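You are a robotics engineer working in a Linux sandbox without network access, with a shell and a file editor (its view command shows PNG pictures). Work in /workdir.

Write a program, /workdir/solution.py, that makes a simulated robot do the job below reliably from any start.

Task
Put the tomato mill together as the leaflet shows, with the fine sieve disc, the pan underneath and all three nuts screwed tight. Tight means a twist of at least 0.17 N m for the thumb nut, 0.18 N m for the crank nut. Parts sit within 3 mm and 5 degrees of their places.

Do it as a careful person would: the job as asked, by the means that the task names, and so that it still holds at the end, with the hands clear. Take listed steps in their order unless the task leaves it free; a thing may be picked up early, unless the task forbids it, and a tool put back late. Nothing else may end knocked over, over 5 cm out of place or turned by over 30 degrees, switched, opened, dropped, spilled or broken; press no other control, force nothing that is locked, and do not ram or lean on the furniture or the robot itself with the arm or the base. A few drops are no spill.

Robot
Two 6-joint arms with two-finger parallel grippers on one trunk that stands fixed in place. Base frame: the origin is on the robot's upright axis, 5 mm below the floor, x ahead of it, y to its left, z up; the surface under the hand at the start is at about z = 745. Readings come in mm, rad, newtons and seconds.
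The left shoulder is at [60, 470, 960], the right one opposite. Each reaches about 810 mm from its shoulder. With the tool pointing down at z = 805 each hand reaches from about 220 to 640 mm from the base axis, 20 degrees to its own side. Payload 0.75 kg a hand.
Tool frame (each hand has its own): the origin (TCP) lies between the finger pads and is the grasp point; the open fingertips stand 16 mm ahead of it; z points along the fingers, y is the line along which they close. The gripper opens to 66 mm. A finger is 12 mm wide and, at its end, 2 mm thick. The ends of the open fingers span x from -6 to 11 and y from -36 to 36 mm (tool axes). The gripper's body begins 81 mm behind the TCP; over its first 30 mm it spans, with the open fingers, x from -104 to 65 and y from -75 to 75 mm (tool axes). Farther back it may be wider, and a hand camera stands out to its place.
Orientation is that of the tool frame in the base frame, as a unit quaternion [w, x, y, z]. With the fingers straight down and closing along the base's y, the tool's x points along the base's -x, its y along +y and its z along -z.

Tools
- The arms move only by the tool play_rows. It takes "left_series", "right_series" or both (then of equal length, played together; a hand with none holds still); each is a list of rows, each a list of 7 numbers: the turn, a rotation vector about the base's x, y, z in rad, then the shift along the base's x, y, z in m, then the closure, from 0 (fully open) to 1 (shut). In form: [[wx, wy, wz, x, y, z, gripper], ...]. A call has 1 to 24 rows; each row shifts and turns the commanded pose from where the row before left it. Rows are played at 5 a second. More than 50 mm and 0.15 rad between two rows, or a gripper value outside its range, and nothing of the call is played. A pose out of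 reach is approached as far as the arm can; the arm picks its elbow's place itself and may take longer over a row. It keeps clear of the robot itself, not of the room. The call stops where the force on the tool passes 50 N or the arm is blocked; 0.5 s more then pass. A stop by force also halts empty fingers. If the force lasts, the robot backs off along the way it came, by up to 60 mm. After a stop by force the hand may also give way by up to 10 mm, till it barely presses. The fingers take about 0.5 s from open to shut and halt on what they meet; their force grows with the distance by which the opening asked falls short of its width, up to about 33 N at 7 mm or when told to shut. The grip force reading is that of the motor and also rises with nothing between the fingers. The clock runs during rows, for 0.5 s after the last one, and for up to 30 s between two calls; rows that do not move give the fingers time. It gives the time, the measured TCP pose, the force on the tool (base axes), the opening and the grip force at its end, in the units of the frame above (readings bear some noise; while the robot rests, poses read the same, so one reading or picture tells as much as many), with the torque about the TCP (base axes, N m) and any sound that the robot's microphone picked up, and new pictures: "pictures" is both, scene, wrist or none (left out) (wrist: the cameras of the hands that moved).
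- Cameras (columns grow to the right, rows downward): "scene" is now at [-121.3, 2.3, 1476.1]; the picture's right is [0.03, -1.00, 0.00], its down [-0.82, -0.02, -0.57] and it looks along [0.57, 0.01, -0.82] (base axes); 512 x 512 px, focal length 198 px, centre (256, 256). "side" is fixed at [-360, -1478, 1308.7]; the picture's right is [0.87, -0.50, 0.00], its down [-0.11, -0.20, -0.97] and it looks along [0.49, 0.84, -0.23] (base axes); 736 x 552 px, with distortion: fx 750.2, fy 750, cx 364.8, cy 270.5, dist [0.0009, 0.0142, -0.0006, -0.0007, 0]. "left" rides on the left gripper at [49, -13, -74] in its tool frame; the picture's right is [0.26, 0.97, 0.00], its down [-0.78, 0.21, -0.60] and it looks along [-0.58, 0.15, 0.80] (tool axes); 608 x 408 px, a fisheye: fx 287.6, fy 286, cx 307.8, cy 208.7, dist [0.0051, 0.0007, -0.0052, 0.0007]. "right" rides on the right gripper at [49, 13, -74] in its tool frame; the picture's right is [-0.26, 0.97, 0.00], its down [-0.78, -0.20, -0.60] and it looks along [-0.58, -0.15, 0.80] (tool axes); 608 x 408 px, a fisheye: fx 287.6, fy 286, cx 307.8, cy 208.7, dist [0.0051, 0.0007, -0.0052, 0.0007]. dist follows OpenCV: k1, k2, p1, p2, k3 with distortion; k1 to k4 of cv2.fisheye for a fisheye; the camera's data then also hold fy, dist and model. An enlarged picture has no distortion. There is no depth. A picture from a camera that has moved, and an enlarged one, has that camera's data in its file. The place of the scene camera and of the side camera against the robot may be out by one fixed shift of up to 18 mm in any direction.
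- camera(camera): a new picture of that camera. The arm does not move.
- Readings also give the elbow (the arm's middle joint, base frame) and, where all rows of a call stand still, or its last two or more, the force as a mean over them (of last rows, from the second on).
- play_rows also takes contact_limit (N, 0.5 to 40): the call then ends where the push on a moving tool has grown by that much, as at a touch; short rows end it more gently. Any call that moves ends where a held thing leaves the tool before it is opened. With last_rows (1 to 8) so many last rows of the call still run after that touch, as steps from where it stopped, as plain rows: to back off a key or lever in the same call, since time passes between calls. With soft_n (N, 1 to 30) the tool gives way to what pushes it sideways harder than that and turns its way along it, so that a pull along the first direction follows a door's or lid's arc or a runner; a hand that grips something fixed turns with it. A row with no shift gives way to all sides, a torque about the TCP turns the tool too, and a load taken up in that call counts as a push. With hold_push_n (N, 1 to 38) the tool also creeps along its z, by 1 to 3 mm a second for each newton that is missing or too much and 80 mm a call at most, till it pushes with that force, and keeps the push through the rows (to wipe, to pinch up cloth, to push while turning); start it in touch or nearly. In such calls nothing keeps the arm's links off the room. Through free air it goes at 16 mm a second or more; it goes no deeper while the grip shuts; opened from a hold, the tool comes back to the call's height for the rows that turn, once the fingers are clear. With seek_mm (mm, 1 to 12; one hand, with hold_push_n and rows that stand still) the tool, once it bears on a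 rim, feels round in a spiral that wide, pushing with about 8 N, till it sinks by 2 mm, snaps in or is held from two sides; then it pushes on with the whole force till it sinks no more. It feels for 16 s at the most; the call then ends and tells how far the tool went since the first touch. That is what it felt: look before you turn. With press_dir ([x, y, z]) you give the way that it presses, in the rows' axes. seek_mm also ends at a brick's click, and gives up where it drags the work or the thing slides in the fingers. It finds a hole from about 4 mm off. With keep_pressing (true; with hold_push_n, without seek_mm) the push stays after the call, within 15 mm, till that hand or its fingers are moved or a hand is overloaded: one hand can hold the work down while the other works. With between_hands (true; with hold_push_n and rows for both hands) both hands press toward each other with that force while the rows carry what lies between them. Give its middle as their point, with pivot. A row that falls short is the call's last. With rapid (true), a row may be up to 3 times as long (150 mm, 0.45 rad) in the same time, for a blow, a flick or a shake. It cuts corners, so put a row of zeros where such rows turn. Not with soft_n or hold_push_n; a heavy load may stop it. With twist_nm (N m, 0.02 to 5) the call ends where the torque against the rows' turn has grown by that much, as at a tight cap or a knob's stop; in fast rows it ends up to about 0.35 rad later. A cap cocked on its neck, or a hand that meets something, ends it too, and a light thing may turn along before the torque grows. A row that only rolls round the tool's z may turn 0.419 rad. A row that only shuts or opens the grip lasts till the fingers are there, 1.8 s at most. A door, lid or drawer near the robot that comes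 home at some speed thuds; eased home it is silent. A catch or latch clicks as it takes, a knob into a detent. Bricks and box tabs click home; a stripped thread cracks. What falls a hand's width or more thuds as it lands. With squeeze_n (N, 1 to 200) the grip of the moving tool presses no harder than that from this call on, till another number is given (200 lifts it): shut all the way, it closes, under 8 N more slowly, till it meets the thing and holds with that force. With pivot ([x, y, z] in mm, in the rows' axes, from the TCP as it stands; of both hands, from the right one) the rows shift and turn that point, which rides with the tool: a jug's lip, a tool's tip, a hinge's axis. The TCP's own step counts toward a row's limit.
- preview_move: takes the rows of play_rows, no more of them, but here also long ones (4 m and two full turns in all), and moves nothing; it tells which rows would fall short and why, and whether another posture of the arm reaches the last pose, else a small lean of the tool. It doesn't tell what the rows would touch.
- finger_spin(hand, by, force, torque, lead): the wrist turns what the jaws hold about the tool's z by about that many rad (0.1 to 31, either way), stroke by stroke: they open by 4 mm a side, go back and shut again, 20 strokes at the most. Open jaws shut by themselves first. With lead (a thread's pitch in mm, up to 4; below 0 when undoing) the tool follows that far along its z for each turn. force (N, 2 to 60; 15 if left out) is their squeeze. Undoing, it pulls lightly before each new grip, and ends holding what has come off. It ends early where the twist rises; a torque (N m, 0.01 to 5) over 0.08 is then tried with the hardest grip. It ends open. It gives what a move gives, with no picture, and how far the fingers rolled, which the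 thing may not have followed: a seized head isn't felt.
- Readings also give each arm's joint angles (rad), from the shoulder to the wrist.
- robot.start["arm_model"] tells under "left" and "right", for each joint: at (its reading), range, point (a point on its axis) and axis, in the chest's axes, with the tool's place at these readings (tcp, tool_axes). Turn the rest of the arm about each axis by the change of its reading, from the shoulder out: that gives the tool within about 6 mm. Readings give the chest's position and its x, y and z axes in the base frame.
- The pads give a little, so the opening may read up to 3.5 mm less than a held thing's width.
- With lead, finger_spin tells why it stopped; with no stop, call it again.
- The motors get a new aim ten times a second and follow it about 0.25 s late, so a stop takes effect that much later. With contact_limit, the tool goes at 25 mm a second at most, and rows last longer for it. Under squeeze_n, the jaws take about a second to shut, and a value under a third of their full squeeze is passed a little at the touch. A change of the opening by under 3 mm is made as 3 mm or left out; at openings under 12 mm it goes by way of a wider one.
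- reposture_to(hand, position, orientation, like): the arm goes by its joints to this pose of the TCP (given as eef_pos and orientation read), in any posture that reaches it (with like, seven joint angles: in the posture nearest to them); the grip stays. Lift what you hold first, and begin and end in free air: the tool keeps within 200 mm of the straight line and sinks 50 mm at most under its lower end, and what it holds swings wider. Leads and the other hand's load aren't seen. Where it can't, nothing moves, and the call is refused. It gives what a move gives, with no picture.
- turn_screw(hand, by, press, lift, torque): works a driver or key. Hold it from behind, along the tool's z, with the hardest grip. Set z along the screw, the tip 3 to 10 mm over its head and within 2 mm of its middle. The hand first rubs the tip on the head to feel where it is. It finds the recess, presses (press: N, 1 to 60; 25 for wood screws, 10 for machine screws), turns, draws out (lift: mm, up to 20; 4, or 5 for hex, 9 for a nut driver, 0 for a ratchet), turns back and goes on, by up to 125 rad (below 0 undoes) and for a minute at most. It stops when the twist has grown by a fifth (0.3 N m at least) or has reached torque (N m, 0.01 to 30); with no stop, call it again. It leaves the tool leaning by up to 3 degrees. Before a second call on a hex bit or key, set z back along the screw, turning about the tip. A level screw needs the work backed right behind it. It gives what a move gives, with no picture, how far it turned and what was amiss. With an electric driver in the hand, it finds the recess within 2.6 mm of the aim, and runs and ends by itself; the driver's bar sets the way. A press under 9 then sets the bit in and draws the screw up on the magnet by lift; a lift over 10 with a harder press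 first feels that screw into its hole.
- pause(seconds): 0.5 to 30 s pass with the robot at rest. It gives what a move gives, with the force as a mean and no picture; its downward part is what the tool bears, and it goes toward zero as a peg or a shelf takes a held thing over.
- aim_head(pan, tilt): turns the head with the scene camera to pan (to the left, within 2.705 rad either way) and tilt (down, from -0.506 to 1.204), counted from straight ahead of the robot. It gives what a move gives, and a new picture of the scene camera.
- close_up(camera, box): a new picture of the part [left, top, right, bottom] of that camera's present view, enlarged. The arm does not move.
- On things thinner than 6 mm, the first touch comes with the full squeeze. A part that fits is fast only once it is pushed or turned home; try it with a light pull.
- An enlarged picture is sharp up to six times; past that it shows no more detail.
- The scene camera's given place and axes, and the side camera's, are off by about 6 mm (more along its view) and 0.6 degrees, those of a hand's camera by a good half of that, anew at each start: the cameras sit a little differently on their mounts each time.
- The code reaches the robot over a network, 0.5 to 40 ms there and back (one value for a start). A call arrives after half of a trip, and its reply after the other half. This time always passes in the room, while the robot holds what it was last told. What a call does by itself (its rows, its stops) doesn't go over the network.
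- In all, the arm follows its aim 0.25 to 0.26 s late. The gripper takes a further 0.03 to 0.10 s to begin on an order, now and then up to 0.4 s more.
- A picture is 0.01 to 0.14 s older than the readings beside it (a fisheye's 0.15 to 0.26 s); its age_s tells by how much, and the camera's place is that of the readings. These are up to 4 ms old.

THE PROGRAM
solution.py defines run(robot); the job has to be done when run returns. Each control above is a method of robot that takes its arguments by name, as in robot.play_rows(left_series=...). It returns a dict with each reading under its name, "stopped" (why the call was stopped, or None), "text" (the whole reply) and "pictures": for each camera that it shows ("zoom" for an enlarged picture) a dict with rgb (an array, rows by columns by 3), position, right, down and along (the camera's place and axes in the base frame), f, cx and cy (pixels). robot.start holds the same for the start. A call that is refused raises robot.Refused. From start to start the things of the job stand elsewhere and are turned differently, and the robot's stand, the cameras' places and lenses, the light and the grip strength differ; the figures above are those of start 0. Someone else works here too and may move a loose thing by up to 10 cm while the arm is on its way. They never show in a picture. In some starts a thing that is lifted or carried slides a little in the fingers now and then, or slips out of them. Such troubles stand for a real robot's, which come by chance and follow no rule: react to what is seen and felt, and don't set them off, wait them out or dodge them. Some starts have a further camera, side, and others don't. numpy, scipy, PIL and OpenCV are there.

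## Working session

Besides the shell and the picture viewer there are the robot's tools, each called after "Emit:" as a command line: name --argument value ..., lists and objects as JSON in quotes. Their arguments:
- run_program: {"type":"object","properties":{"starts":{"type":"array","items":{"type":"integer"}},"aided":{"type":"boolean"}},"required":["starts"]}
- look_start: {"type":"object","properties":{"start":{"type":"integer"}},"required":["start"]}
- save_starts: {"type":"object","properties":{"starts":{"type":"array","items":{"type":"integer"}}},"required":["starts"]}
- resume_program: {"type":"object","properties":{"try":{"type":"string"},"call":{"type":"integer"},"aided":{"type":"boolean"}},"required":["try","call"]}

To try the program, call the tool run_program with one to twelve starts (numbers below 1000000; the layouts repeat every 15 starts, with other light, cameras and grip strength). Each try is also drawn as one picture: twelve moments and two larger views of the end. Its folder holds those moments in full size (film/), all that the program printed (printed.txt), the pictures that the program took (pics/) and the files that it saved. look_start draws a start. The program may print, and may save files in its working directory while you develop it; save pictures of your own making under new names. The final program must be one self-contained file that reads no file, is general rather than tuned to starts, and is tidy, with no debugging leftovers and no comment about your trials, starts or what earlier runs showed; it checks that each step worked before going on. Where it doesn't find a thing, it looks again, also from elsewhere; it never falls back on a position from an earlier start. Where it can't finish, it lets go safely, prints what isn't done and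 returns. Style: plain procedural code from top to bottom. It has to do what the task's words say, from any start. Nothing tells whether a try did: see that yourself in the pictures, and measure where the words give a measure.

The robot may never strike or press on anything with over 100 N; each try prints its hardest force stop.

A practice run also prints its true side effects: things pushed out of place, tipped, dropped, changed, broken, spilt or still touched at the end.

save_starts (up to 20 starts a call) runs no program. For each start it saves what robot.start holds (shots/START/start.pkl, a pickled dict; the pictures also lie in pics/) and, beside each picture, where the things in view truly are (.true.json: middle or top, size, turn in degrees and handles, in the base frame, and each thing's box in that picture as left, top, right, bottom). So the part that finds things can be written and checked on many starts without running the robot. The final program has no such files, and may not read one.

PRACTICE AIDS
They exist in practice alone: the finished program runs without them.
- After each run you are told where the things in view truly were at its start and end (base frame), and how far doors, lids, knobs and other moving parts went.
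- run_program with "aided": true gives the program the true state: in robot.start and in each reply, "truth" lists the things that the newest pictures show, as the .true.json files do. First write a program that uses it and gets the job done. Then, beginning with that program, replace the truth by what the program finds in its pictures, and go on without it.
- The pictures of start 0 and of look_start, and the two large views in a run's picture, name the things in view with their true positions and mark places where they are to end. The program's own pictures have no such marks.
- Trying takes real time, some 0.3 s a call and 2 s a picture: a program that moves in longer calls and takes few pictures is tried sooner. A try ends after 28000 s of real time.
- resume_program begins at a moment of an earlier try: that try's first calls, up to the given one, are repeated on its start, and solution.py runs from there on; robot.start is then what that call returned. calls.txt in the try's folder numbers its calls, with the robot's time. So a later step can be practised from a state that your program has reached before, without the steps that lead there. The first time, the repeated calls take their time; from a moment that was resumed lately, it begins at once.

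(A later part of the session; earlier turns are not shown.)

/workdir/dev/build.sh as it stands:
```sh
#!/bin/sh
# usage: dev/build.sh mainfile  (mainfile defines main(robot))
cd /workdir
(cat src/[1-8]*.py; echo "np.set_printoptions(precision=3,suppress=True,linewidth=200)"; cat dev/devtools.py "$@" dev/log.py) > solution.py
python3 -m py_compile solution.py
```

```bash
cd /workdir; cat > dev/yl.sh <<'E'
grep -v "see " /workdir/runs/$1/out.txt | cut -c6-150 | sed 's/ FR .*//; s/ tq [-0-9.]*//' | paste -sd' ' | sed 's/    \[/\n[/g'
E
sh dev/yl.sh 049_start57; grep TIGHTEN runs/045_start57/out.txt | sed 's/, 0\./ /g'
```

```text
  YAW gripped c-m -1 c-r 2 n-r 163 roll -157.4 tilt [1, 1] FL [-4.5, 5.5, 3.7]
[0.07, 0.1, 0.07, 0.14]   YAW on 0 c-m -3 c-r 2 n-r 160 roll -152.7 tilt [1, 1] FL [-4.8, 5.0, 1.7]
[0.15, 0.15, 0.14, 0.14]   YAW on 1 c-m -3 c-r 3 n-r 156 roll -147.4 tilt [1, 1] FL [-4.9, 4.4, 2.0]
[0.13, 0.1, 0.17, 0.11]   YAW on 2 c-m -3 c-r 3 n-r 150 roll -141.6 tilt [1, 1] FL [-4.5, 4.2, 3.2]
[0.16, 0.14, 0.17, 0.15]   YAW on 3 c-m -4 c-r 2 n-r 144 roll -135.9 tilt [1, 1] FL [-3.9, 3.5, 3.3]
[0.14, 0.14, 0.2, 0.19]   YAW on 4 c-m -4 c-r 3 n-r 140 roll -130.3 tilt [1, 1] FL [-3.3, 3.4, 4.2]
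[-0.03, -0.02, -0.06, -0.1]   YAW back 0 c-m 2 c-r 2 n-r 139 roll -136.6 tilt [1, 1] FL [-4.6, 4.4, 3.9]
[-0.07, -0.13, -0.2, -0.15]   YAW back 1 c-m 8 c-r 3 n-r 142 roll -143.9 tilt [1, 1] FL [-5.7, 3.5, 3.0]
[-0.17, -0.09, -0.17, -0.11]   YAW back 2 c-m 8 c-r 3 n-r 150 roll -152.3 tilt [1, 1] FL [-5.7, 4.4, 3.9]
[-0.12, -0.12, -0.06, -0.12]   YAW back 3 c-m 8 c-r 3 n-r 158 roll -160.4 tilt [1, 1] FL [-4.7, 4.1, 3.4]
[-0.05, -0.12, -0.09, -0.07]   YAW back 4 c-m 8 c-r 3 n-r 166 roll -168.0 tilt [1, 1] FL [-5.4, 3.9, 3.1]
[-0.07, -0.08, -0.2, -0.2]   YAW back 5 c-m 10 c-r 3 n-r 170 roll -174.2 tilt [1, 1] FL [-5.0, 4.1, 3.6]
[-0.17, -0.25, -0.22, -0.13]   YAW back 6 c-m 10 c-r 3 n-r 171 roll -174.4 tilt [1, 1] FL [-6.2, 4.1, 3.8]
[-0.17, -0.24, -0.23, -0.18]   YAW back 7 c-m 10 c-r 3 n-r 171 roll -174.3 tilt [2, 2] FL [-5.4, 4.3, 3.7]
[-0.18, -0.24, -0.17, -0.07]   YAW back 8 c-m 10 c-r 3 n-r 171 roll -174.4 tilt [2, 2] FL [-4.9, 3.6, 4.0]
[-0.09, 0.03, 0.01, 0.08]   YAW on 0 c-m 5 c-r 3 n-r 171 roll -167.5 tilt [2, 2] FL [-4.4, 4.4, 3.4]
[0.09, 0.12, 0.11, 0.12]   YAW on 1 c-m -3 c-r 2 n-r 171 roll -159.9 tilt [2, 2] FL [-4.7, 4.6, 3.9]
[0.12, 0.23, 0.2, 0.31]   YAW on 2 c-m -9 c-r 2 n-r 170 roll -152.8 tilt [2, 2] FL [-3.5, 4.4, 2.5]
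[0.29, 0.33, 0.29, 0.36]   YAW on 3 c-m -12 c-r 3 n-r 167 roll -145.6 tilt [2, 2] FL [-2.2, 3.8, 3.2]
[0.32, 0.29, 0.32, 0.32]   YAW on 4 c-m -15 c-r 2 n-r 163 roll -138.2 tilt [2, 2] FL [-1.1, 3.1, 1.7]
[0.4, 0.36, 0.35, 0.46]   YAW on 5 c-m -18 c-r 3 n-r 160 roll -130.4 tilt [2, 2] FL [-0.4, 2.8, 2.6]
[0.37, 0.39, 0.47, 0.45]   YAW on 6 c-m -22 c-r 3 n-r 158 roll -122.7 tilt [2, 2] FL [-0.2, 2.9, 2.6]
[0.36, 0.36, 0.33, 0.28]   YAW on 7 c-m -22 c-r 3 n-r 158 roll -114.4 tilt [2, 2] FL [-0.1, 2.6, 2.5]
[0.36, 0.42, 0.43, 0.44]   YAW on 8 c-m -25 c-r 2 n-r 157 roll -107.5 tilt [2, 2] FL [-0.3, 3.4, 1.5] real 312 cpu 4
709   TIGHTEN [0.1 2 29 31 26 27 29 2 27 31 36 37] 0.123 22.9
918   TIGHTEN [0.14 23 31 31 3 31 2 28 19 29 12 15 28 11 13 13 2 21 25 17 29 17 14 36 24 36] 0.342 22.9
1196   TIGHTEN [0.14 25 24 28 29 29 31 33 31 36] 0.101 24.4
```

```bash
cd /workdir && grep -n "^def " src/70_steps.py && sed -n '/^def hold_back/,$p' src/70_steps.py | head -330
```

```text
6:def check_seat(cameras, name, seat, within=3.):
20:def bring(hand, T):
31:def fit_pan(hand='left'):
76:def fit_part(name, hand, seat, free):
102:def over(T, hand='right'):
107:def hover(T, hand='right'):
115:def turn_crank(hand='right'):
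139:def hold_back(name, hand='left'):
155:def start_nut(name, tip, hand='right'):
167:def nut_on(name, tip):
177:def grip_nut(name, T, hand='right'):
192:def tighten(hand='right'):
205:def fit_nut(name, tip, seat, hand='right'):
def hold_back(name, hand='left'):
    """Keeps the work from turning along with a nut: presses on the mill's rim, or holds the crank's knob.
    The knob is swung on and back a little, which leaves the rotor's square in the middle of its play."""
    grip = S['mill'] @ tool_pose(np.array([-63, 0, 177 if name == 'crank nut' else 168]) * S['scale'], 0, 78, 180)
    move(hand, raised(grip @ shift(0, 0, -120), 35), straight=False)
    move(hand, grip @ shift(0, 0, -50), grip, speed=12)
    settle(hand, grip, 1.5, 2, 2)
    if name != 'crank nut':
        move(hand, raised(grip, -35), speed=4, touching=True)
        print('  pressed', ps(inv(S['mill']) @ tool(hand)), S['now']['left_ft_force'])  # DEV
    elif abs(jaws(hand, 0, 15) - 20 * S['scale']) > 4:
        raise Trouble("the fingers did not get round the crank's knob")
    else:
        move(hand, *[S['mill'] @ rz(angle) @ inv(S['mill']) @ grip for angle in (8, 2)], speed=3)


def start_nut(name, tip, hand='right'):
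    """Sets a nut on the tip of its thread and gives its pose there."""
    take(hand, name, tip())
    grip = inv(S['held'][hand])
    bring(hand, raised(facing(hand, name, tip(), grip), 35))
    top = facing(hand, name, see(HANDS, 'tip', tip(), [0.01, 0.01, 0.01, 2, 2, 1], 2), grip)
    insert(hand, lambda: raised(top, -4.8), 14, 2.8)
    T = tool(hand) @ S['held'][hand]
    let_go(hand, 42)
    return shift(T[:3, 3])


def nut_on(name, tip):
    """The pose of the nut on a thread, or None if the thread is bare."""
    hover(tip())
    views = [look_at(camera, name, raised(tip(), -8), 15) for camera in HANDS]
    T = scan(views, SHAPES[name], [raised(tip(), -depth) for depth in range(3, 14)], 3, 0.75, in_the_way(name))[1]
    found, T = fit(views, SHAPES[name], T, [0.1, 0.1, 0.1, 3, 3, 1], in_the_way(name))
    print('  nut on', round(found, 2), ps(inv(S['mill']) @ T))  # DEV
    return T if found > 0.55 else None


def grip_nut(name, T, hand='right'):
    """Rolls the open hand back round a nut and grips it lightly. Sightings from opposite sides give its middle."""
    let_go(hand, 42)
    middles = []
    for angle in (np.pi - 2.75, -2.75):
        roll(hand, angle)
        views = [look_at(camera, name, T, 12) for camera in (hand, 'left')]
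        T = best_fit(views, name, [scanned(views[:1], name, T, 10), T], [0.1, 0.1, 0.1, 3, 3, 1], 0.5)[1]
        middles.append(T[:3, 3])
    T = shift(np.mean(middles, 0))
    settle(hand, over(T), 0.5, 1.5, point=(0, 0, 10), tries=5)
    jaws(hand, 0, 14)
    return T


def tighten(hand='right'):
    """Twists with the hardest grip, till the wrist reads ample torque or the fingers have slid round the nut.
    Gives the torque that was kept up over three readings."""
    jaws(hand, 0)
    start, torques, kept = joints(hand)[5], [0, 0], 0
    while kept < 0.32 and joints(hand)[5] < start + 0.5 and len(torques) < 45:
        play(hand, [joints(hand) + S['lag'][hand] + [0, 0, 0, 0, 0, 0.012 if torques[-1] > 0.15 else 0.02]])
        torques.append(S['now'][hand + '_wrist_torque'][2])
        kept = max(kept, np.mean(torques[-3:]), torques[-1] - 0.08)
    print('  TIGHTEN', torques[2:], round(joints(hand)[5] - start, 3), gap(hand))  # DEV
    return kept


def fit_nut(name, tip, seat, hand='right'):
    """Starts a nut on its thread, screws it down stroke by stroke and tightens it."""
    watch()
    T = nut_on(name, tip) if S['attempt'] and hand not in S['held'] else None
    if T is None:
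        T = start_nut(name, tip)
    move(hand, over(T), speed=8)
    save_state('set%d' % S['done'])  # DEV
    hold_back(name)
    resisted, left, wanted = False, np.inf, 0.3
    for _ in range(20):
        T = grip_nut(name, T)
        before, left = left, (T - seat())[2, 3]
        resisted = resisted or left > before - 0.3
        print('  left', round(left, 1), gap(hand), gap('left'))  # DEV
        if resisted and left < 1.5:
            torque = tighten()
            if torque >= wanted:
                print('The %s is tight: the wrist reads %.2f N m.' % (name, torque))
                break
            if torque > 0.17:
                wanted = max(wanted - 0.02, 0.22)
                continue
        firm = resisted and left >= 1.5
        if resisted:
            jaws(hand, 0, 200 if firm else 14)
        nudge(hand, -inv(jacobian(hand, (0, 0, 0)))[:, 5] * [0, 1, 1, 0, 0, 0])
        resisted = not roll(hand, 2.8, 0.3 if left > 2.2 else 0.12, twist_nm=0.16 if firm else 0.08)
        T = raised(T, 0 if resisted else -0.9)
    else:
        raise Trouble('the %s does not come tight' % name)
    let_go(hand, 50)
    move(hand, eased(hand, raised(tool(hand), 40)), speed=12)
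    let_go('left', 66)
    move('left', raised(tool('left'), 10), raised(tool('left') @ shift(0, 0, -90), 10), speed=15, rest=1)
    see_mill_from_both_sides()
    S['let go'] = [(name, seat())]
    check_seat(HANDS, name, seat)
```

```bash
cd /workdir && cat dev/creep.py && cat dev/yaws.py && cat dev/audit.py && cat dev/res.sh dev/yl.sh
```

```text
def cage():
    grip = S['mill'] @ tool_pose(np.array([-63, 0, 177]) * S['scale'], 0, 78, 180)
    move('left', raised(grip @ shift(0, 0, -120), 35), straight=False)
    move('left', grip @ shift(0, 0, -50), grip, speed=12)
    settle('left', grip, 1.5, 2, 2)
    jaws('left',27)
def main(robot):
    load_state(robot)
    name,seat='crank nut',lambda:on_part('crank',6,5.5)
    watch(); hover(raised(seat(),11))
    move('right',over(seat()),speed=8)
    cage()
    T=grip_nut(name,seat()); jaws('right',0)
    yaws('gripped')
    for k in range(5):
        print('  ',[step(0.025) for _ in range(4)]); yaws('on %d'%k)
    for k in range(9):
        print('  ',[step(-0.035) for _ in range(4)]); yaws('back %d'%k)
    for k in range(9):
        print('  ',[step(0.035) for _ in range(4)]); yaws('on %d'%k)
def yaws(tag):
    d={t['name']:t for t in S['robot'].camera(camera='scene').get('truth',[])}
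    if not all(n in d for n in ('crank','paddle rotor','crank nut','mill frame')): d.update({t['name']:t for t in S['robot'].camera(camera='left').get('truth',[])})
    g=lambda n:d.get(n,{}).get('yaw',np.nan)
    N=S['now']
    print('  YAW',tag,'c-m %.0f c-r %.0f n-r %.0f'%(wrap(g('crank')-g('mill frame')),wrap(g('crank')-g('paddle rotor'),90),wrap(g('crank nut')-g('paddle rotor'))),'roll %.1f'%np.degrees(joints('right')[5]),'tq',N['right_wrist_torque'][2],'tilt',[d.get(n,{}).get('tilt') for n in ('paddle rotor','crank')],'FL',N['left_ft_force'],'FR',N['right_ft_force'],gap('left'),gap('right'),''.join(l for l in N['text'].split('\n') if 'heard' in l))
def step(a,rest=0):
    play('right',[joints('right')+S['lag']['right']+[0,0,0,0,0,a]],rest)
    return S['now']['right_wrist_torque'][2]
_run=run
def yaws(tag):
    d={}
    for cam in ('scene','left'):
        for t in S['robot'].camera(camera=cam).get('truth',[]):
            n=t['name']
            if n=='thumb nut': n+=' A' if t['centre'][0]<290 else ' B'
            d[n]=(t.get('yaw'),t.get('tilt'))
        if all(n in d for n in ('crank','paddle rotor','crank nut','mill frame','thumb nut A','thumb nut B')): break
    g=lambda n:(d.get(n,(np.nan,))[0])
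    print('  YAW',tag,'crank-mill',wrap(g('crank')-g('mill frame')),'crank-rotor',wrap(g('crank')-g('paddle rotor'),90),'nut-rotor',wrap(g('crank nut')-g('paddle rotor')),'A',wrap(g('thumb nut A')-g('mill frame')),'B',wrap(g('thumb nut B')-g('mill frame')),'tq',S['now']['right_wrist_torque'][2],'tilts',{n:v[1] for n,v in d.items() if v[1]})
def overdo(name):
    tq=[];start=joints('right')[5];heard=''
    while joints('right')[5]<start+0.45 and len(tq)<30:
        play('right',[joints('right')+S['lag']['right']+[0,0,0,0,0,0.02]])
        tq.append(S['now']['right_wrist_torque'][2]); heard+=''.join(l for l in S['now']['text'].split('\n') if 'heard' in l)
    print('  OVER',name,tq,heard)
_hold_back=hold_back
def hold_back(name):
    if name=='crank nut': yaws('before hold')
    _hold_back(name)
    if name=='crank nut': yaws('held')
def main(robot):
    _run(robot)
    if S['done']<10: return
    yaws('end')
    for name,seat in (('thumb nut',lambda:on_mill(153.2,-STUD)),('crank nut',lambda:on_part('crank',6,5.5))):
        try:
            S['fitted'].pop(name,None)
            watch(); hover(raised(seat(),11))
            move('right',over(seat()),speed=8)
            if name=='crank nut': _hold_back(name)
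            T=grip_nut(name,seat())
            let_go('right',42); roll('right',0); settle('right',over(T),0.5,1.5,point=(0,0,10),tries=5); jaws('right',0,14); jaws('right',0)
            tq=[];start=joints('right')[5]
            while joints('right')[5]>start-0.12 and len(tq)<30:
                play('right',[joints('right')+S['lag']['right']-[0,0,0,0,0,0.008]])
                tq.append(-S['now']['right_wrist_torque'][2])
            print('  UNDO',name,tq)
            yaws('undone '+name)
            overdo(name)
            yaws('overdone '+name)
            let_go('right',50); move('right',eased('right',raised(tool('right'),50)),speed=12)
        except Trouble as t: print('audit trouble',t)
#!/bin/sh
# usage: dev/res.sh RUN STATE MAINFILE : build a program that resumes from a saved state
cd /workdir
python3 - "$1" "$2" <<'P' > /tmp/blob.py
import sys,base64,pickle,glob
r,s=sys.argv[1].split('_');f='/workdir/runs/%03d_start%s/state_%s.pkl'%(int(r),s,sys.argv[2]);b=open(f,'rb').read()
print('BLOB=%r'%base64.b64encode(b).decode());print(f,'call',pickle.loads(b)['call'],file=sys.stderr)
P
dev/build.sh /tmp/blob.py "$3"
grep -v "see " /workdir/runs/$1/out.txt | cut -c6-150 | sed 's/ FR .*//; s/ tq [-0-9.]*//' | paste -sd' ' | sed 's/    \[/\n[/g'
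```

```bash
cd /workdir && ls runs | tail -12; for r in $(ls runs | grep -E "^04[6-9]"); do echo "=== $r"; sh dev/yl.sh $r; done
```

```text
044_start59
044_start62
045_start33
045_start46
045_start47
045_start49
045_start55
045_start57
045_start62
046_start49
047_start49
049_start57
=== 046_start49
  YAW start c-m 1 c-r 3 n-r -42 roll -4.0 tilt [2, 2] FL [0.5, 0.1, -5.5]   YAW held c-m 4 c-r 3 n-r -42 roll -0.9 tilt [1, 1] FL [-6.9, 2.8, 3.7]   YAW gripped c-m 4 c-r 2 n-r -43 roll -157.5 tilt [1, 1] FL [-6.2, 4.1, 3.0]   YAW step 0 c-m 4 c-r 2 n-r -45 roll -154.7 tilt [1, 1] FL [-6.2, 4.3, 2.8]     after rest 0.11 -154.6   YAW step 1 c-m 4 c-r 3 n-r -48 roll -151.4 tilt [1, 1] FL [-6.7, 4.4, 2.1]     after rest 0.1 -151.2   YAW step 2 c-m 4 c-r 3 n-r -51 roll -147.9 tilt [1, 1] FL [-6.1, 2.5, 3.3]     after rest 0.11 -147.6   YAW step 3 c-m 4 c-r 3 n-r -54 roll -144.6 tilt [1, 1] FL [-6.0, 3.9, 2.4]     after rest 0.18 -144.5   YAW step 4 c-m 4 c-r 3 n-r -58 roll -141.2 tilt [1, 1] FL [-5.5, 3.5, 2.6]     after rest 0.09 -141.1   YAW step 5 c-m 4 c-r 3 n-r -61 roll -137.8 tilt [1, 1] FL [-5.6, 3.8, 3.6]     after rest 0.11 -137.7   YAW step 6 c-m 4 c-r 3 n-r -65 roll -134.2 tilt [1, 1] FL [-5.5, 3.1, 2.8]     after rest 0.13 -134.0   YAW step 7 c-m 4 c-r 3 n-r -68 roll -130.9 tilt [1, 1] FL [-5.5, 2.6, 3.1]     after rest 0.14 -130.6   YAW step 8 c-m 4 c-r 3 n-r -71 roll -127.7 tilt [1, 1] FL [-5.1, 3.2, 3.5]     after rest 0.13 -127.5   YAW step 9 c-m 4 c-r 3 n-r -75 roll -124.3 tilt [1, 1] FL [-4.7, 2.6, 2.6]     after rest 0.17 -124.0   YAW step 10 c-m 4 c-r 3 n-r -78 roll -120.7 tilt [1, 1] FL [-5.1, 2.6, 2.7]     after rest 0.13 -120.6   YAW step 11 c-m 4 c-r 3 n-r -82 roll -117.4 tilt [1, 1] FL [-4.5, 2.2, 3.0]     after rest 0.19 -117.2   YAW step 12 c-m 4 c-r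 4 n-r -84 roll -113.8 tilt [1, 1] FL [-5.3, 1.9, 2.8]     after rest 0.15 -113.6   YAW step 13 c-m 4 c-r 4 n-r -87 roll -110.5 tilt [1, 1] FL [-4.5, 3.4, 3.4]     after rest 0.18 -110.3 real 137 cpu 3
=== 047_start49
  YAW gripped c-m 3 c-r 3 n-r -42 roll -157.3 tilt [2, 2] FL [-3.6, 3.8, 0.2]
[0.0, 0.04, 0.09, 0.12]   YAW on 0 c-m -2 c-r 3 n-r -45 roll -149.1 tilt [2, 2] FL [-2.8, 3.4, -1.1]
[0.1, 0.08, 0.16, 0.1]   YAW on 1 c-m -3 c-r 3 n-r -53 roll -139.8 tilt [2, 2] FL [-2.7, 3.8, 0.1]
[0.12, 0.19, 0.08, 0.15]   YAW on 2 c-m -3 c-r 3 n-r -62 roll -131.0 tilt [2, 2] FL [-2.0, 3.4, -0.2]
[0.08, 0.1, 0.17, 0.13]   YAW on 3 c-m -3 c-r 4 n-r -70 roll -121.6 tilt [2, 2] FL [-1.1, 2.1, -0.1]
[0.13, 0.17, 0.2, 0.14]   YAW on 4 c-m -4 c-r 3 n-r -79 roll -112.5 tilt [2, 2] FL [-1.1, 1.3, -1.6]
[0.18, 0.17, 0.14, 0.19]   YAW on 5 c-m -4 c-r 4 n-r -86 roll -103.7 tilt [2, 2] FL [-1.2, 2.2, -0.6]
[0.15, 0.23, 0.21, 0.22]   YAW on 6 c-m -6 c-r 4 n-r -92 roll -94.6 tilt [1, 1] FL [-0.7, 2.9, -1.4]
[0.18, 0.17, 0.05, 0.15]   YAW on 7 c-m -7 c-r 3 n-r -96 roll -85.3 tilt [2, 2] FL [-1.5, 3.1, -0.5]
[0.17, 0.17, 0.17, 0.24]   YAW on 8 c-m -7 c-r 3 n-r -97 roll -76.0 tilt [2, 2] FL [-0.6, 2.3, -0.7]
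[0.23, 0.17, 0.21, 0.2]   YAW on 9 c-m -7 c-r 4 n-r -104 roll -67.0 tilt [2, 2] FL [0.2, 2.2, -0.8]
[0.21, 0.26, 0.21, 0.23]   YAW on 10 c-m -8 c-r 3 n-r -112 roll -57.8 tilt [2, 2] FL [-0.2, 2.4, -1.5]
[0.25, 0.23, 0.25, 0.28]   YAW on 11 c-m -8 c-r 4 n-r -119 roll -49.0 tilt [2, 2] FL [-0.5, 1.9, -0.7]
[0.06, -0.01, -0.05, 0.01]   YAW back 0 c-m -1 c-r 4 n-r -119 roll -56.2 tilt [2, 2] FL [-1.6, 2.0, -0.5]
[0.0, -0.01, -0.02, -0.06]   YAW back 1 c-m 8 c-r 4 n-r -119 roll -65.2 tilt [2, 2] FL [-2.1, 3.2, -1.9]
[-0.08, -0.08, -0.16, -0.14]   YAW back 2 c-m 15 c-r 3 n-r -120 roll -73.8 tilt [1, 1] FL [-3.4, 1.7, -0.3]
[-0.18, -0.17, -0.23, -0.22]   YAW back 3 c-m 18 c-r 4 n-r -116 roll -82.6 tilt [1, 1] FL [-5.5, 0.7, 0.2]
[-0.24, -0.2, -0.23, -0.17]   YAW back 4 c-m 18 c-r 4 n-r -107 roll -91.6 tilt [1, 1] FL [-3.9, 1.1, 0.3]
[-0.19, -0.21, -0.19, -0.16]   YAW back 5 c-m 18 c-r 4 n-r -98 roll -101.1 tilt [1, 1] FL [-4.6, 1.5, 1.0]
[-0.2, -0.18, -0.18, -0.16]   YAW back 6 c-m 18 c-r 3 n-r -90 roll -110.5 tilt [1, 1] FL [-3.8, 0.9, 0.9]
[-0.15, -0.1, -0.16, -0.16]   YAW back 7 c-m 18 c-r 4 n-r -79 roll -119.8 tilt [1, 1] FL [-3.5, 0.4, -0.2]
[-0.11, -0.16, -0.14, -0.14]   YAW back 8 c-m 18 c-r 4 n-r -70 roll -128.8 tilt [1, 1] FL [-3.8, 0.9, -0.8]
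[-0.13, -0.14, -0.13, -0.08]   YAW back 9 c-m 17 c-r 3 n-r -61 roll -138.0 tilt [1, 1] FL [-3.1, 1.1, 0.6] real 203 cpu 3
=== 049_start57
  YAW gripped c-m -1 c-r 2 n-r 163 roll -157.4 tilt [1, 1] FL [-4.5, 5.5, 3.7]
[0.07, 0.1, 0.07, 0.14]   YAW on 0 c-m -3 c-r 2 n-r 160 roll -152.7 tilt [1, 1] FL [-4.8, 5.0, 1.7]
[0.15, 0.15, 0.14, 0.14]   YAW on 1 c-m -3 c-r 3 n-r 156 roll -147.4 tilt [1, 1] FL [-4.9, 4.4, 2.0]
[0.13, 0.1, 0.17, 0.11]   YAW on 2 c-m -3 c-r 3 n-r 150 roll -141.6 tilt [1, 1] FL [-4.5, 4.2, 3.2]
[0.16, 0.14, 0.17, 0.15]   YAW on 3 c-m -4 c-r 2 n-r 144 roll -135.9 tilt [1, 1] FL [-3.9, 3.5, 3.3]
[0.14, 0.14, 0.2, 0.19]   YAW on 4 c-m -4 c-r 3 n-r 140 roll -130.3 tilt [1, 1] FL [-3.3, 3.4, 4.2]
[-0.03, -0.02, -0.06, -0.1]   YAW back 0 c-m 2 c-r 2 n-r 139 roll -136.6 tilt [1, 1] FL [-4.6, 4.4, 3.9]
[-0.07, -0.13, -0.2, -0.15]   YAW back 1 c-m 8 c-r 3 n-r 142 roll -143.9 tilt [1, 1] FL [-5.7, 3.5, 3.0]
[-0.17, -0.09, -0.17, -0.11]   YAW back 2 c-m 8 c-r 3 n-r 150 roll -152.3 tilt [1, 1] FL [-5.7, 4.4, 3.9]
[-0.12, -0.12, -0.06, -0.12]   YAW back 3 c-m 8 c-r 3 n-r 158 roll -160.4 tilt [1, 1] FL [-4.7, 4.1, 3.4]
[-0.05, -0.12, -0.09, -0.07]   YAW back 4 c-m 8 c-r 3 n-r 166 roll -168.0 tilt [1, 1] FL [-5.4, 3.9, 3.1]
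[-0.07, -0.08, -0.2, -0.2]   YAW back 5 c-m 10 c-r 3 n-r 170 roll -174.2 tilt [1, 1] FL [-5.0, 4.1, 3.6]
[-0.17, -0.25, -0.22, -0.13]   YAW back 6 c-m 10 c-r 3 n-r 171 roll -174.4 tilt [1, 1] FL [-6.2, 4.1, 3.8]
[-0.17, -0.24, -0.23, -0.18]   YAW back 7 c-m 10 c-r 3 n-r 171 roll -174.3 tilt [2, 2] FL [-5.4, 4.3, 3.7]
[-0.18, -0.24, -0.17, -0.07]   YAW back 8 c-m 10 c-r 3 n-r 171 roll -174.4 tilt [2, 2] FL [-4.9, 3.6, 4.0]
[-0.09, 0.03, 0.01, 0.08]   YAW on 0 c-m 5 c-r 3 n-r 171 roll -167.5 tilt [2, 2] FL [-4.4, 4.4, 3.4]
[0.09, 0.12, 0.11, 0.12]   YAW on 1 c-m -3 c-r 2 n-r 171 roll -159.9 tilt [2, 2] FL [-4.7, 4.6, 3.9]
[0.12, 0.23, 0.2, 0.31]   YAW on 2 c-m -9 c-r 2 n-r 170 roll -152.8 tilt [2, 2] FL [-3.5, 4.4, 2.5]
[0.29, 0.33, 0.29, 0.36]   YAW on 3 c-m -12 c-r 3 n-r 167 roll -145.6 tilt [2, 2] FL [-2.2, 3.8, 3.2]
[0.32, 0.29, 0.32, 0.32]   YAW on 4 c-m -15 c-r 2 n-r 163 roll -138.2 tilt [2, 2] FL [-1.1, 3.1, 1.7]
[0.4, 0.36, 0.35, 0.46]   YAW on 5 c-m -18 c-r 3 n-r 160 roll -130.4 tilt [2, 2] FL [-0.4, 2.8, 2.6]
[0.37, 0.39, 0.47, 0.45]   YAW on 6 c-m -22 c-r 3 n-r 158 roll -122.7 tilt [2, 2] FL [-0.2, 2.9, 2.6]
[0.36, 0.36, 0.33, 0.28]   YAW on 7 c-m -22 c-r 3 n-r 158 roll -114.4 tilt [2, 2] FL [-0.1, 2.6, 2.5]
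[0.36, 0.42, 0.43, 0.44]   YAW on 8 c-m -25 c-r 2 n-r 157 roll -107.5 tilt [2, 2] FL [-0.3, 3.4, 1.5] real 312 cpu 4
```

```bash
cd /workdir && for r in $(ls runs | grep -E "^045"); do echo "=== $r"; grep -E "TIGHTEN|UNDO|OVER|YAW" runs/$r/out.txt | tail -9 | cut -c1-260; done
```

```text
=== 045_start33
1270   YAW end crank-mill -4.0 crank-rotor 2.0 nut-rotor -134.0 A -158.0 B -170.0 tq 0.01 tilts {}
1323   UNDO thumb nut [0.06, 0.04, 0.15, 0.23, 0.26, 0.3, 0.3, 0.28, 0.28, 0.25, 0.3, 0.27, 0.28, 0.29, 0.24, 0.26, 0.22, 0.22, 0.24]
1324   YAW undone thumb nut crank-mill -4.0 crank-rotor 2.0 nut-rotor -134.0 A -155.0 B -170.0 tq -0.24 tilts {}
1350   OVER thumb nut [-0.09, 0.06, 0.24, 0.24, 0.19, 0.16, 0.19, 0.15, 0.07, 0.17, 0.1, 0.16, 0.2, 0.21, 0.29, 0.3, 0.33, 0.35, 0.36, 0.41, 0.37, 0.33, 0.33, 0.34, 0.33, 0.31] 
1351   YAW overdone thumb nut crank-mill -3.0 crank-rotor 3.0 nut-rotor -134.0 A -159.0 B -170.0 tq 0.31 tilts {}
1403   UNDO crank nut [-0.04, 0.09, 0.1, 0.09, 0.06, 0.03, 0.04, 0.05, 0.07, 0.04, 0.1, 0.03, 0.06, 0.07, 0.05, 0.1, 0.08]
1404   YAW undone crank nut crank-mill 1.0 crank-rotor 2.0 nut-rotor -127.0 A -159.0 B -170.0 tq -0.08 tilts {'paddle rotor': 1, 'coil spring': 1, 'crank': 1, 'crank nut': 1}
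1429   OVER crank nut [0.08, 0.1, 0.08, 0.1, 0.09, 0.13, 0.09, 0.08, 0.15, 0.15, 0.22, 0.24, 0.25, 0.22, 0.26, 0.3, 0.27, 0.26, 0.27, 0.33, 0.29, 0.32, 0.31, 0.32, 0.36] 
1430   YAW overdone crank nut crank-mill -1.0 crank-rotor 8.0 nut-rotor -137.0 A -159.0 B -170.0 tq 0.36 tilts {'paddle rotor': 1, 'coil spring': 1, 'crank': 1, 'crank nut': 1}
=== 045_start46
1223   YAW end crank-mill -1.0 crank-rotor 4.0 nut-rotor 115.0 A -8.0 B -10.0 tq 0.02 tilts {'paddle rotor': 2, 'coil spring': 2, 'crank': 2, 'crank nut': 2}
1276   UNDO thumb nut [0.02, 0.05, 0.19, 0.22, 0.21, 0.26, 0.24, 0.23, 0.18, 0.23, 0.22, 0.21, 0.21, 0.21, 0.22, 0.18, 0.18, 0.18, 0.16]
1277   YAW undone thumb nut crank-mill -1.0 crank-rotor 4.0 nut-rotor 115.0 A -2.0 B -11.0 tq -0.16 tilts {'paddle rotor': 2, 'coil spring': 2, 'crank': 2, 'crank nut': 2}
1305   OVER thumb nut [-0.08, 0.09, 0.22, 0.21, 0.22, 0.25, 0.22, 0.3, 0.29, 0.33, 0.37, 0.35, 0.41, 0.39, 0.37, 0.44, 0.46, 0.47, 0.52, 0.56, 0.55, 0.6, 0.59, 0.6, 0.71, 0.6, 0.66, 0.75] 
1306   YAW overdone thumb nut crank-mill -1.0 crank-rotor 4.0 nut-rotor 116.0 A -26.0 B -10.0 tq 0.75 tilts {'paddle rotor': 2, 'coil spring': 2, 'crank': 2, 'crank nut': 2}
1360   UNDO crank nut [0.09, 0.04, 0.07, 0.08, 0.1, 0.06, 0.03, 0.08, 0.05, 0.09, 0.07, 0.05, 0.1, 0.04, -0.0, 0.13, 0.1]
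1361   YAW undone crank nut crank-mill 1.0 crank-rotor 4.0 nut-rotor 122.0 A -26.0 B -10.0 tq -0.1 tilts {'paddle rotor': 2, 'coil spring': 2, 'crank': 2, 'crank nut': 2}
1389   OVER crank nut [-0.01, 0.07, 0.27, 0.28, 0.3, 0.29, 0.31, 0.35, 0.32, 0.35, 0.34, 0.38, 0.39, 0.42, 0.46, 0.5, 0.52, 0.61, 0.65, 0.66, 0.67, 0.63, 0.66, 0.68, 0.57, 0.61, 0.66, 0.65] 
1390   YAW overdone crank nut crank-mill -6.0 crank-rotor 4.0 nut-rotor 110.0 A -26.0 B -10.0 tq 0.65 tilts {'paddle rotor': 2, 'coil spring': 2, 'crank': 2, 'crank nut': 2}
=== 045_start47
1333   YAW end crank-mill -1.0 crank-rotor 3.0 nut-rotor 101.0 A 61.0 B 51.0 tq 0.07 tilts {'paddle rotor': 1, 'coil spring': 1, 'crank': 1, 'crank nut': 1}
1389   UNDO thumb nut [0.06, 0.1, 0.16, 0.19, 0.21, 0.27, 0.25, 0.18, 0.16, 0.2, 0.18, 0.17, 0.2, 0.19, 0.14, 0.15, 0.19, 0.13]
1390   YAW undone thumb nut crank-mill -2.0 crank-rotor 2.0 nut-rotor 101.0 A 67.0 B 50.0 tq -0.13 tilts {'paddle rotor': 1, 'coil spring': 1, 'crank': 1, 'crank nut': 1}
1415   OVER thumb nut [-0.02, 0.17, 0.13, 0.14, 0.18, 0.21, 0.25, 0.21, 0.19, 0.31, 0.29, 0.27, 0.29, 0.31, 0.28, 0.32, 0.34, 0.4, 0.39, 0.37, 0.35, 0.33, 0.35, 0.24, 0.31] 
1416   YAW overdone thumb nut crank-mill -2.0 crank-rotor 3.0 nut-rotor 102.0 A 53.0 B 50.0 tq 0.31 tilts {'paddle rotor': 1, 'coil spring': 1, 'crank': 1, 'crank nut': 1}
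1474   UNDO crank nut [-0.01, 0.05, 0.09, 0.11, 0.07, 0.1, 0.13, 0.08, 0.1, 0.09, 0.1, 0.16, 0.19, 0.16, 0.21, 0.22, 0.24, 0.22, 0.2]
1475   YAW undone crank nut crank-mill 2.0 crank-rotor 2.0 nut-rotor 107.0 A 53.0 B 50.0 tq -0.2 tilts {'paddle rotor': 1, 'coil spring': 1, 'crank': 1, 'crank nut': 1}
1501   OVER crank nut [-0.04, 0.14, 0.17, 0.26, 0.23, 0.28, 0.29, 0.3, 0.3, 0.29, 0.3, 0.28, 0.27, 0.32, 0.34, 0.34, 0.35, 0.34, 0.35, 0.32, 0.38, 0.4, 0.37, 0.39, 0.43, 0.36] 
1502   YAW overdone crank nut crank-mill -3.0 crank-rotor 3.0 nut-rotor 94.0 A 53.0 B 50.0 tq 0.36 tilts {'paddle rotor': 2, 'coil spring': 2, 'crank': 2, 'crank nut': 2}
=== 045_start49
1392   YAW end crank-mill 1.0 crank-rotor 3.0 nut-rotor -42.0 A -3.0 B 27.0 tq -0.01 tilts {'paddle rotor': 2, 'coil spring': 2, 'crank': 2, 'crank nut': 2}
1445   UNDO thumb nut [0.09, 0.19, 0.23, 0.24, 0.17, 0.19, 0.23, 0.14, 0.23, 0.22, 0.15, 0.2, 0.16, 0.15, 0.16, 0.16, 0.15]
1446   YAW undone thumb nut crank-mill 1.0 crank-rotor 3.0 nut-rotor -42.0 A -1.0 B 27.0 tq -0.15 tilts {'paddle rotor': 2, 'coil spring': 2, 'crank': 2, 'crank nut': 2}
1471   OVER thumb nut [-0.02, 0.09, 0.21, 0.1, 0.15, 0.16, 0.09, 0.14, 0.05, 0.01, 0.1, 0.03, 0.08, 0.09, 0.13, 0.12, 0.23, 0.2, 0.29, 0.28, 0.26, 0.34, 0.28, 0.29, 0.3] 
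1472   YAW overdone thumb nut crank-mill 1.0 crank-rotor 3.0 nut-rotor -42.0 A -3.0 B 27.0 tq 0.3 tilts {'paddle rotor': 2, 'coil spring': 2, 'crank': 2, 'crank nut': 2}
1529   UNDO crank nut [0.06, 0.05, 0.04, 0.05, 0.07, 0.11, 0.04, 0.07, 0.07, 0.02, 0.04, 0.03, 0.03, 0.05, 0.05, 0.06]
1530   YAW undone crank nut crank-mill 3.0 crank-rotor 3.0 nut-rotor -35.0 A -3.0 B 27.0 tq -0.06 tilts {'paddle rotor': 2, 'coil spring': 2, 'crank': 2, 'crank nut': 2}
1555   OVER crank nut [0.13, 0.13, 0.08, 0.06, 0.08, 0.08, 0.13, 0.06, 0.11, 0.09, 0.09, 0.09, 0.1, 0.06, 0.12, 0.14, 0.11, 0.1, 0.1, 0.12, 0.12, 0.13, 0.14, 0.11, 0.13] 
1556   YAW overdone crank nut crank-mill 3.0 crank-rotor 3.0 nut-rotor -62.0 A -3.0 B 27.0 tq 0.13 tilts {'paddle rotor': 2, 'coil spring': 2, 'crank': 2, 'crank nut': 2}
=== 045_start55
1197   YAW end crank-mill 2.0 crank-rotor 5.0 nut-rotor 42.0 A 11.0 B -14.0 tq 0.01 tilts {}
1251   UNDO thumb nut [0.12, 0.19, 0.12, 0.19, 0.12, 0.02, 0.06, 0.12, 0.14, 0.17, 0.19, 0.16, 0.17, 0.22, 0.15, 0.21, 0.2, 0.2]
1252   YAW undone thumb nut crank-mill 2.0 crank-rotor 5.0 nut-rotor 42.0 A 12.0 B -14.0 tq -0.2 tilts {}
1277   OVER thumb nut [-0.01, 0.09, 0.23, 0.27, 0.33, 0.33, 0.32, 0.35, 0.38, 0.38, 0.37, 0.4, 0.43, 0.44, 0.38, 0.39, 0.33, 0.43, 0.32, 0.34, 0.23, 0.12, 0.23, 0.23, 0.22] 
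1278   YAW overdone thumb nut crank-mill 2.0 crank-rotor 5.0 nut-rotor 42.0 A 5.0 B -14.0 tq 0.22 tilts {}
1337   UNDO crank nut [0.04, 0.12, 0.1, 0.1, 0.12, 0.08, 0.12, 0.12, 0.08, 0.1, 0.07, 0.07, 0.1, 0.1, 0.08, 0.14, 0.14, 0.25]
1338   YAW undone crank nut crank-mill 2.0 crank-rotor 5.0 nut-rotor 48.0 A 5.0 B -14.0 tq -0.25 tilts {'paddle rotor': 1, 'coil spring': 1, 'crank': 1, 'crank nut': 1}
1363   OVER crank nut [-0.01, 0.09, 0.13, 0.18, 0.26, 0.29, 0.3, 0.25, 0.32, 0.3, 0.29, 0.3, 0.31, 0.24, 0.28, 0.24, 0.12, 0.13, 0.21, 0.21, 0.21, 0.21, 0.22, 0.23, 0.26] 
1364   YAW overdone crank nut crank-mill -2.0 crank-rotor 5.0 nut-rotor 41.0 A 5.0 B -14.0 tq 0.26 tilts {}
=== 045_start57
1219   YAW end crank-mill -1.0 crank-rotor 2.0 nut-rotor 163.0 A 150.0 B 116.0 tq 0.0 tilts {'paddle rotor': 1, 'coil spring': 1, 'crank': 1, 'crank nut': 1}
1273   UNDO thumb nut [0.04, 0.16, 0.23, 0.29, 0.24, 0.27, 0.26, 0.23, 0.24, 0.19, 0.24, 0.25, 0.23, 0.22, 0.16, 0.18, 0.24]
1274   YAW undone thumb nut crank-mill 0.0 crank-rotor 3.0 nut-rotor 164.0 A 157.0 B 117.0 tq -0.24 tilts {'paddle rotor': 1, 'coil spring': 1, 'crank': 1, 'crank nut': 1}
1298   OVER thumb nut [0.09, 0.18, 0.12, 0.15, 0.18, 0.16, 0.23, 0.25, 0.27, 0.29, 0.28, 0.32, 0.32, 0.31, 0.35, 0.4, 0.1, 0.12, 0.19, 0.23, 0.11, 0.07, 0.13, 0.21] 
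1299   YAW overdone thumb nut crank-mill -1.0 crank-rotor 2.0 nut-rotor 163.0 A 146.0 B 117.0 tq 0.21 tilts {'paddle rotor': 1, 'coil spring': 1, 'crank': 1, 'crank nut': 1}
1356   UNDO crank nut [0.06, 0.07, -0.0, 0.05, 0.09, 0.02, 0.03, 0.06, 0.04, 0.07, 0.07, 0.02, 0.07, 0.13, 0.18, 0.18, 0.15, 0.17]
1357   YAW undone crank nut crank-mill 2.0 crank-rotor 2.0 nut-rotor 169.0 A 146.0 B 117.0 tq -0.17 tilts {'paddle rotor': 1, 'coil spring': 1, 'crank': 1, 'crank nut': 1}
1384   OVER crank nut [0.06, 0.04, 0.2, 0.2, 0.32, 0.26, 0.28, 0.27, 0.28, 0.38, 0.32, 0.27, 0.33, 0.36, 0.39, 0.33, 0.32, 0.39, 0.39, 0.33, 0.45, 0.43, 0.43, 0.5, 0.41, 0.48, 0.43] 
1385   YAW overdone crank nut crank-mill -2.0 crank-rotor 2.0 nut-rotor 152.0 A 146.0 B 117.0 tq 0.43 tilts {'paddle rotor': 1, 'coil spring': 1, 'crank': 1, 'crank nut': 1}
=== 045_start62
1228   YAW end crank-mill 0.0 crank-rotor 5.0 nut-rotor 100.0 A 57.0 B 53.0 tq -0.01 tilts {}
1283   UNDO thumb nut [0.07, 0.14, 0.2, 0.19, 0.26, 0.25, 0.28, 0.25, 0.26, 0.27, 0.28, 0.25, 0.23, 0.23, 0.22, 0.2, 0.23, 0.17, 0.19]
1284   YAW undone thumb nut crank-mill 0.0 crank-rotor 5.0 nut-rotor 100.0 A 64.0 B 53.0 tq -0.19 tilts {}
1310   OVER thumb nut [-0.01, 0.06, 0.09, 0.11, 0.12, 0.19, 0.16, 0.24, 0.19, 0.23, 0.21, 0.22, 0.21, 0.26, 0.26, 0.33, 0.31, 0.31, 0.26, 0.33, 0.27, 0.36, 0.21, 0.33, 0.3, 0.19] 
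1311   YAW overdone thumb nut crank-mill 1.0 crank-rotor 6.0 nut-rotor 100.0 A 56.0 B 53.0 tq 0.19 tilts {}
1367   UNDO crank nut [0.07, 0.11, 0.08, 0.11, 0.07, 0.06, 0.08, 0.03, 0.09, 0.1, 0.08, 0.07, 0.12, 0.05, 0.1, 0.13, 0.08]
1368   YAW undone crank nut crank-mill 3.0 crank-rotor 5.0 nut-rotor 106.0 A 56.0 B 53.0 tq -0.08 tilts {}
1393   OVER crank nut [0.07, 0.18, 0.23, 0.26, 0.2, 0.27, 0.24, 0.29, 0.25, 0.28, 0.28, 0.27, 0.21, 0.24, 0.22, 0.28, 0.28, 0.28, 0.29, 0.31, 0.28, 0.32, 0.26, 0.31, 0.28] 
1394   YAW overdone crank nut crank-mill 0.0 crank-rotor 5.0 nut-rotor 101.0 A 56.0 B 53.0 tq 0.28 tilts {'paddle rotor': 1, 'coil spring': 1, 'crank': 1, 'crank nut': 1}
```

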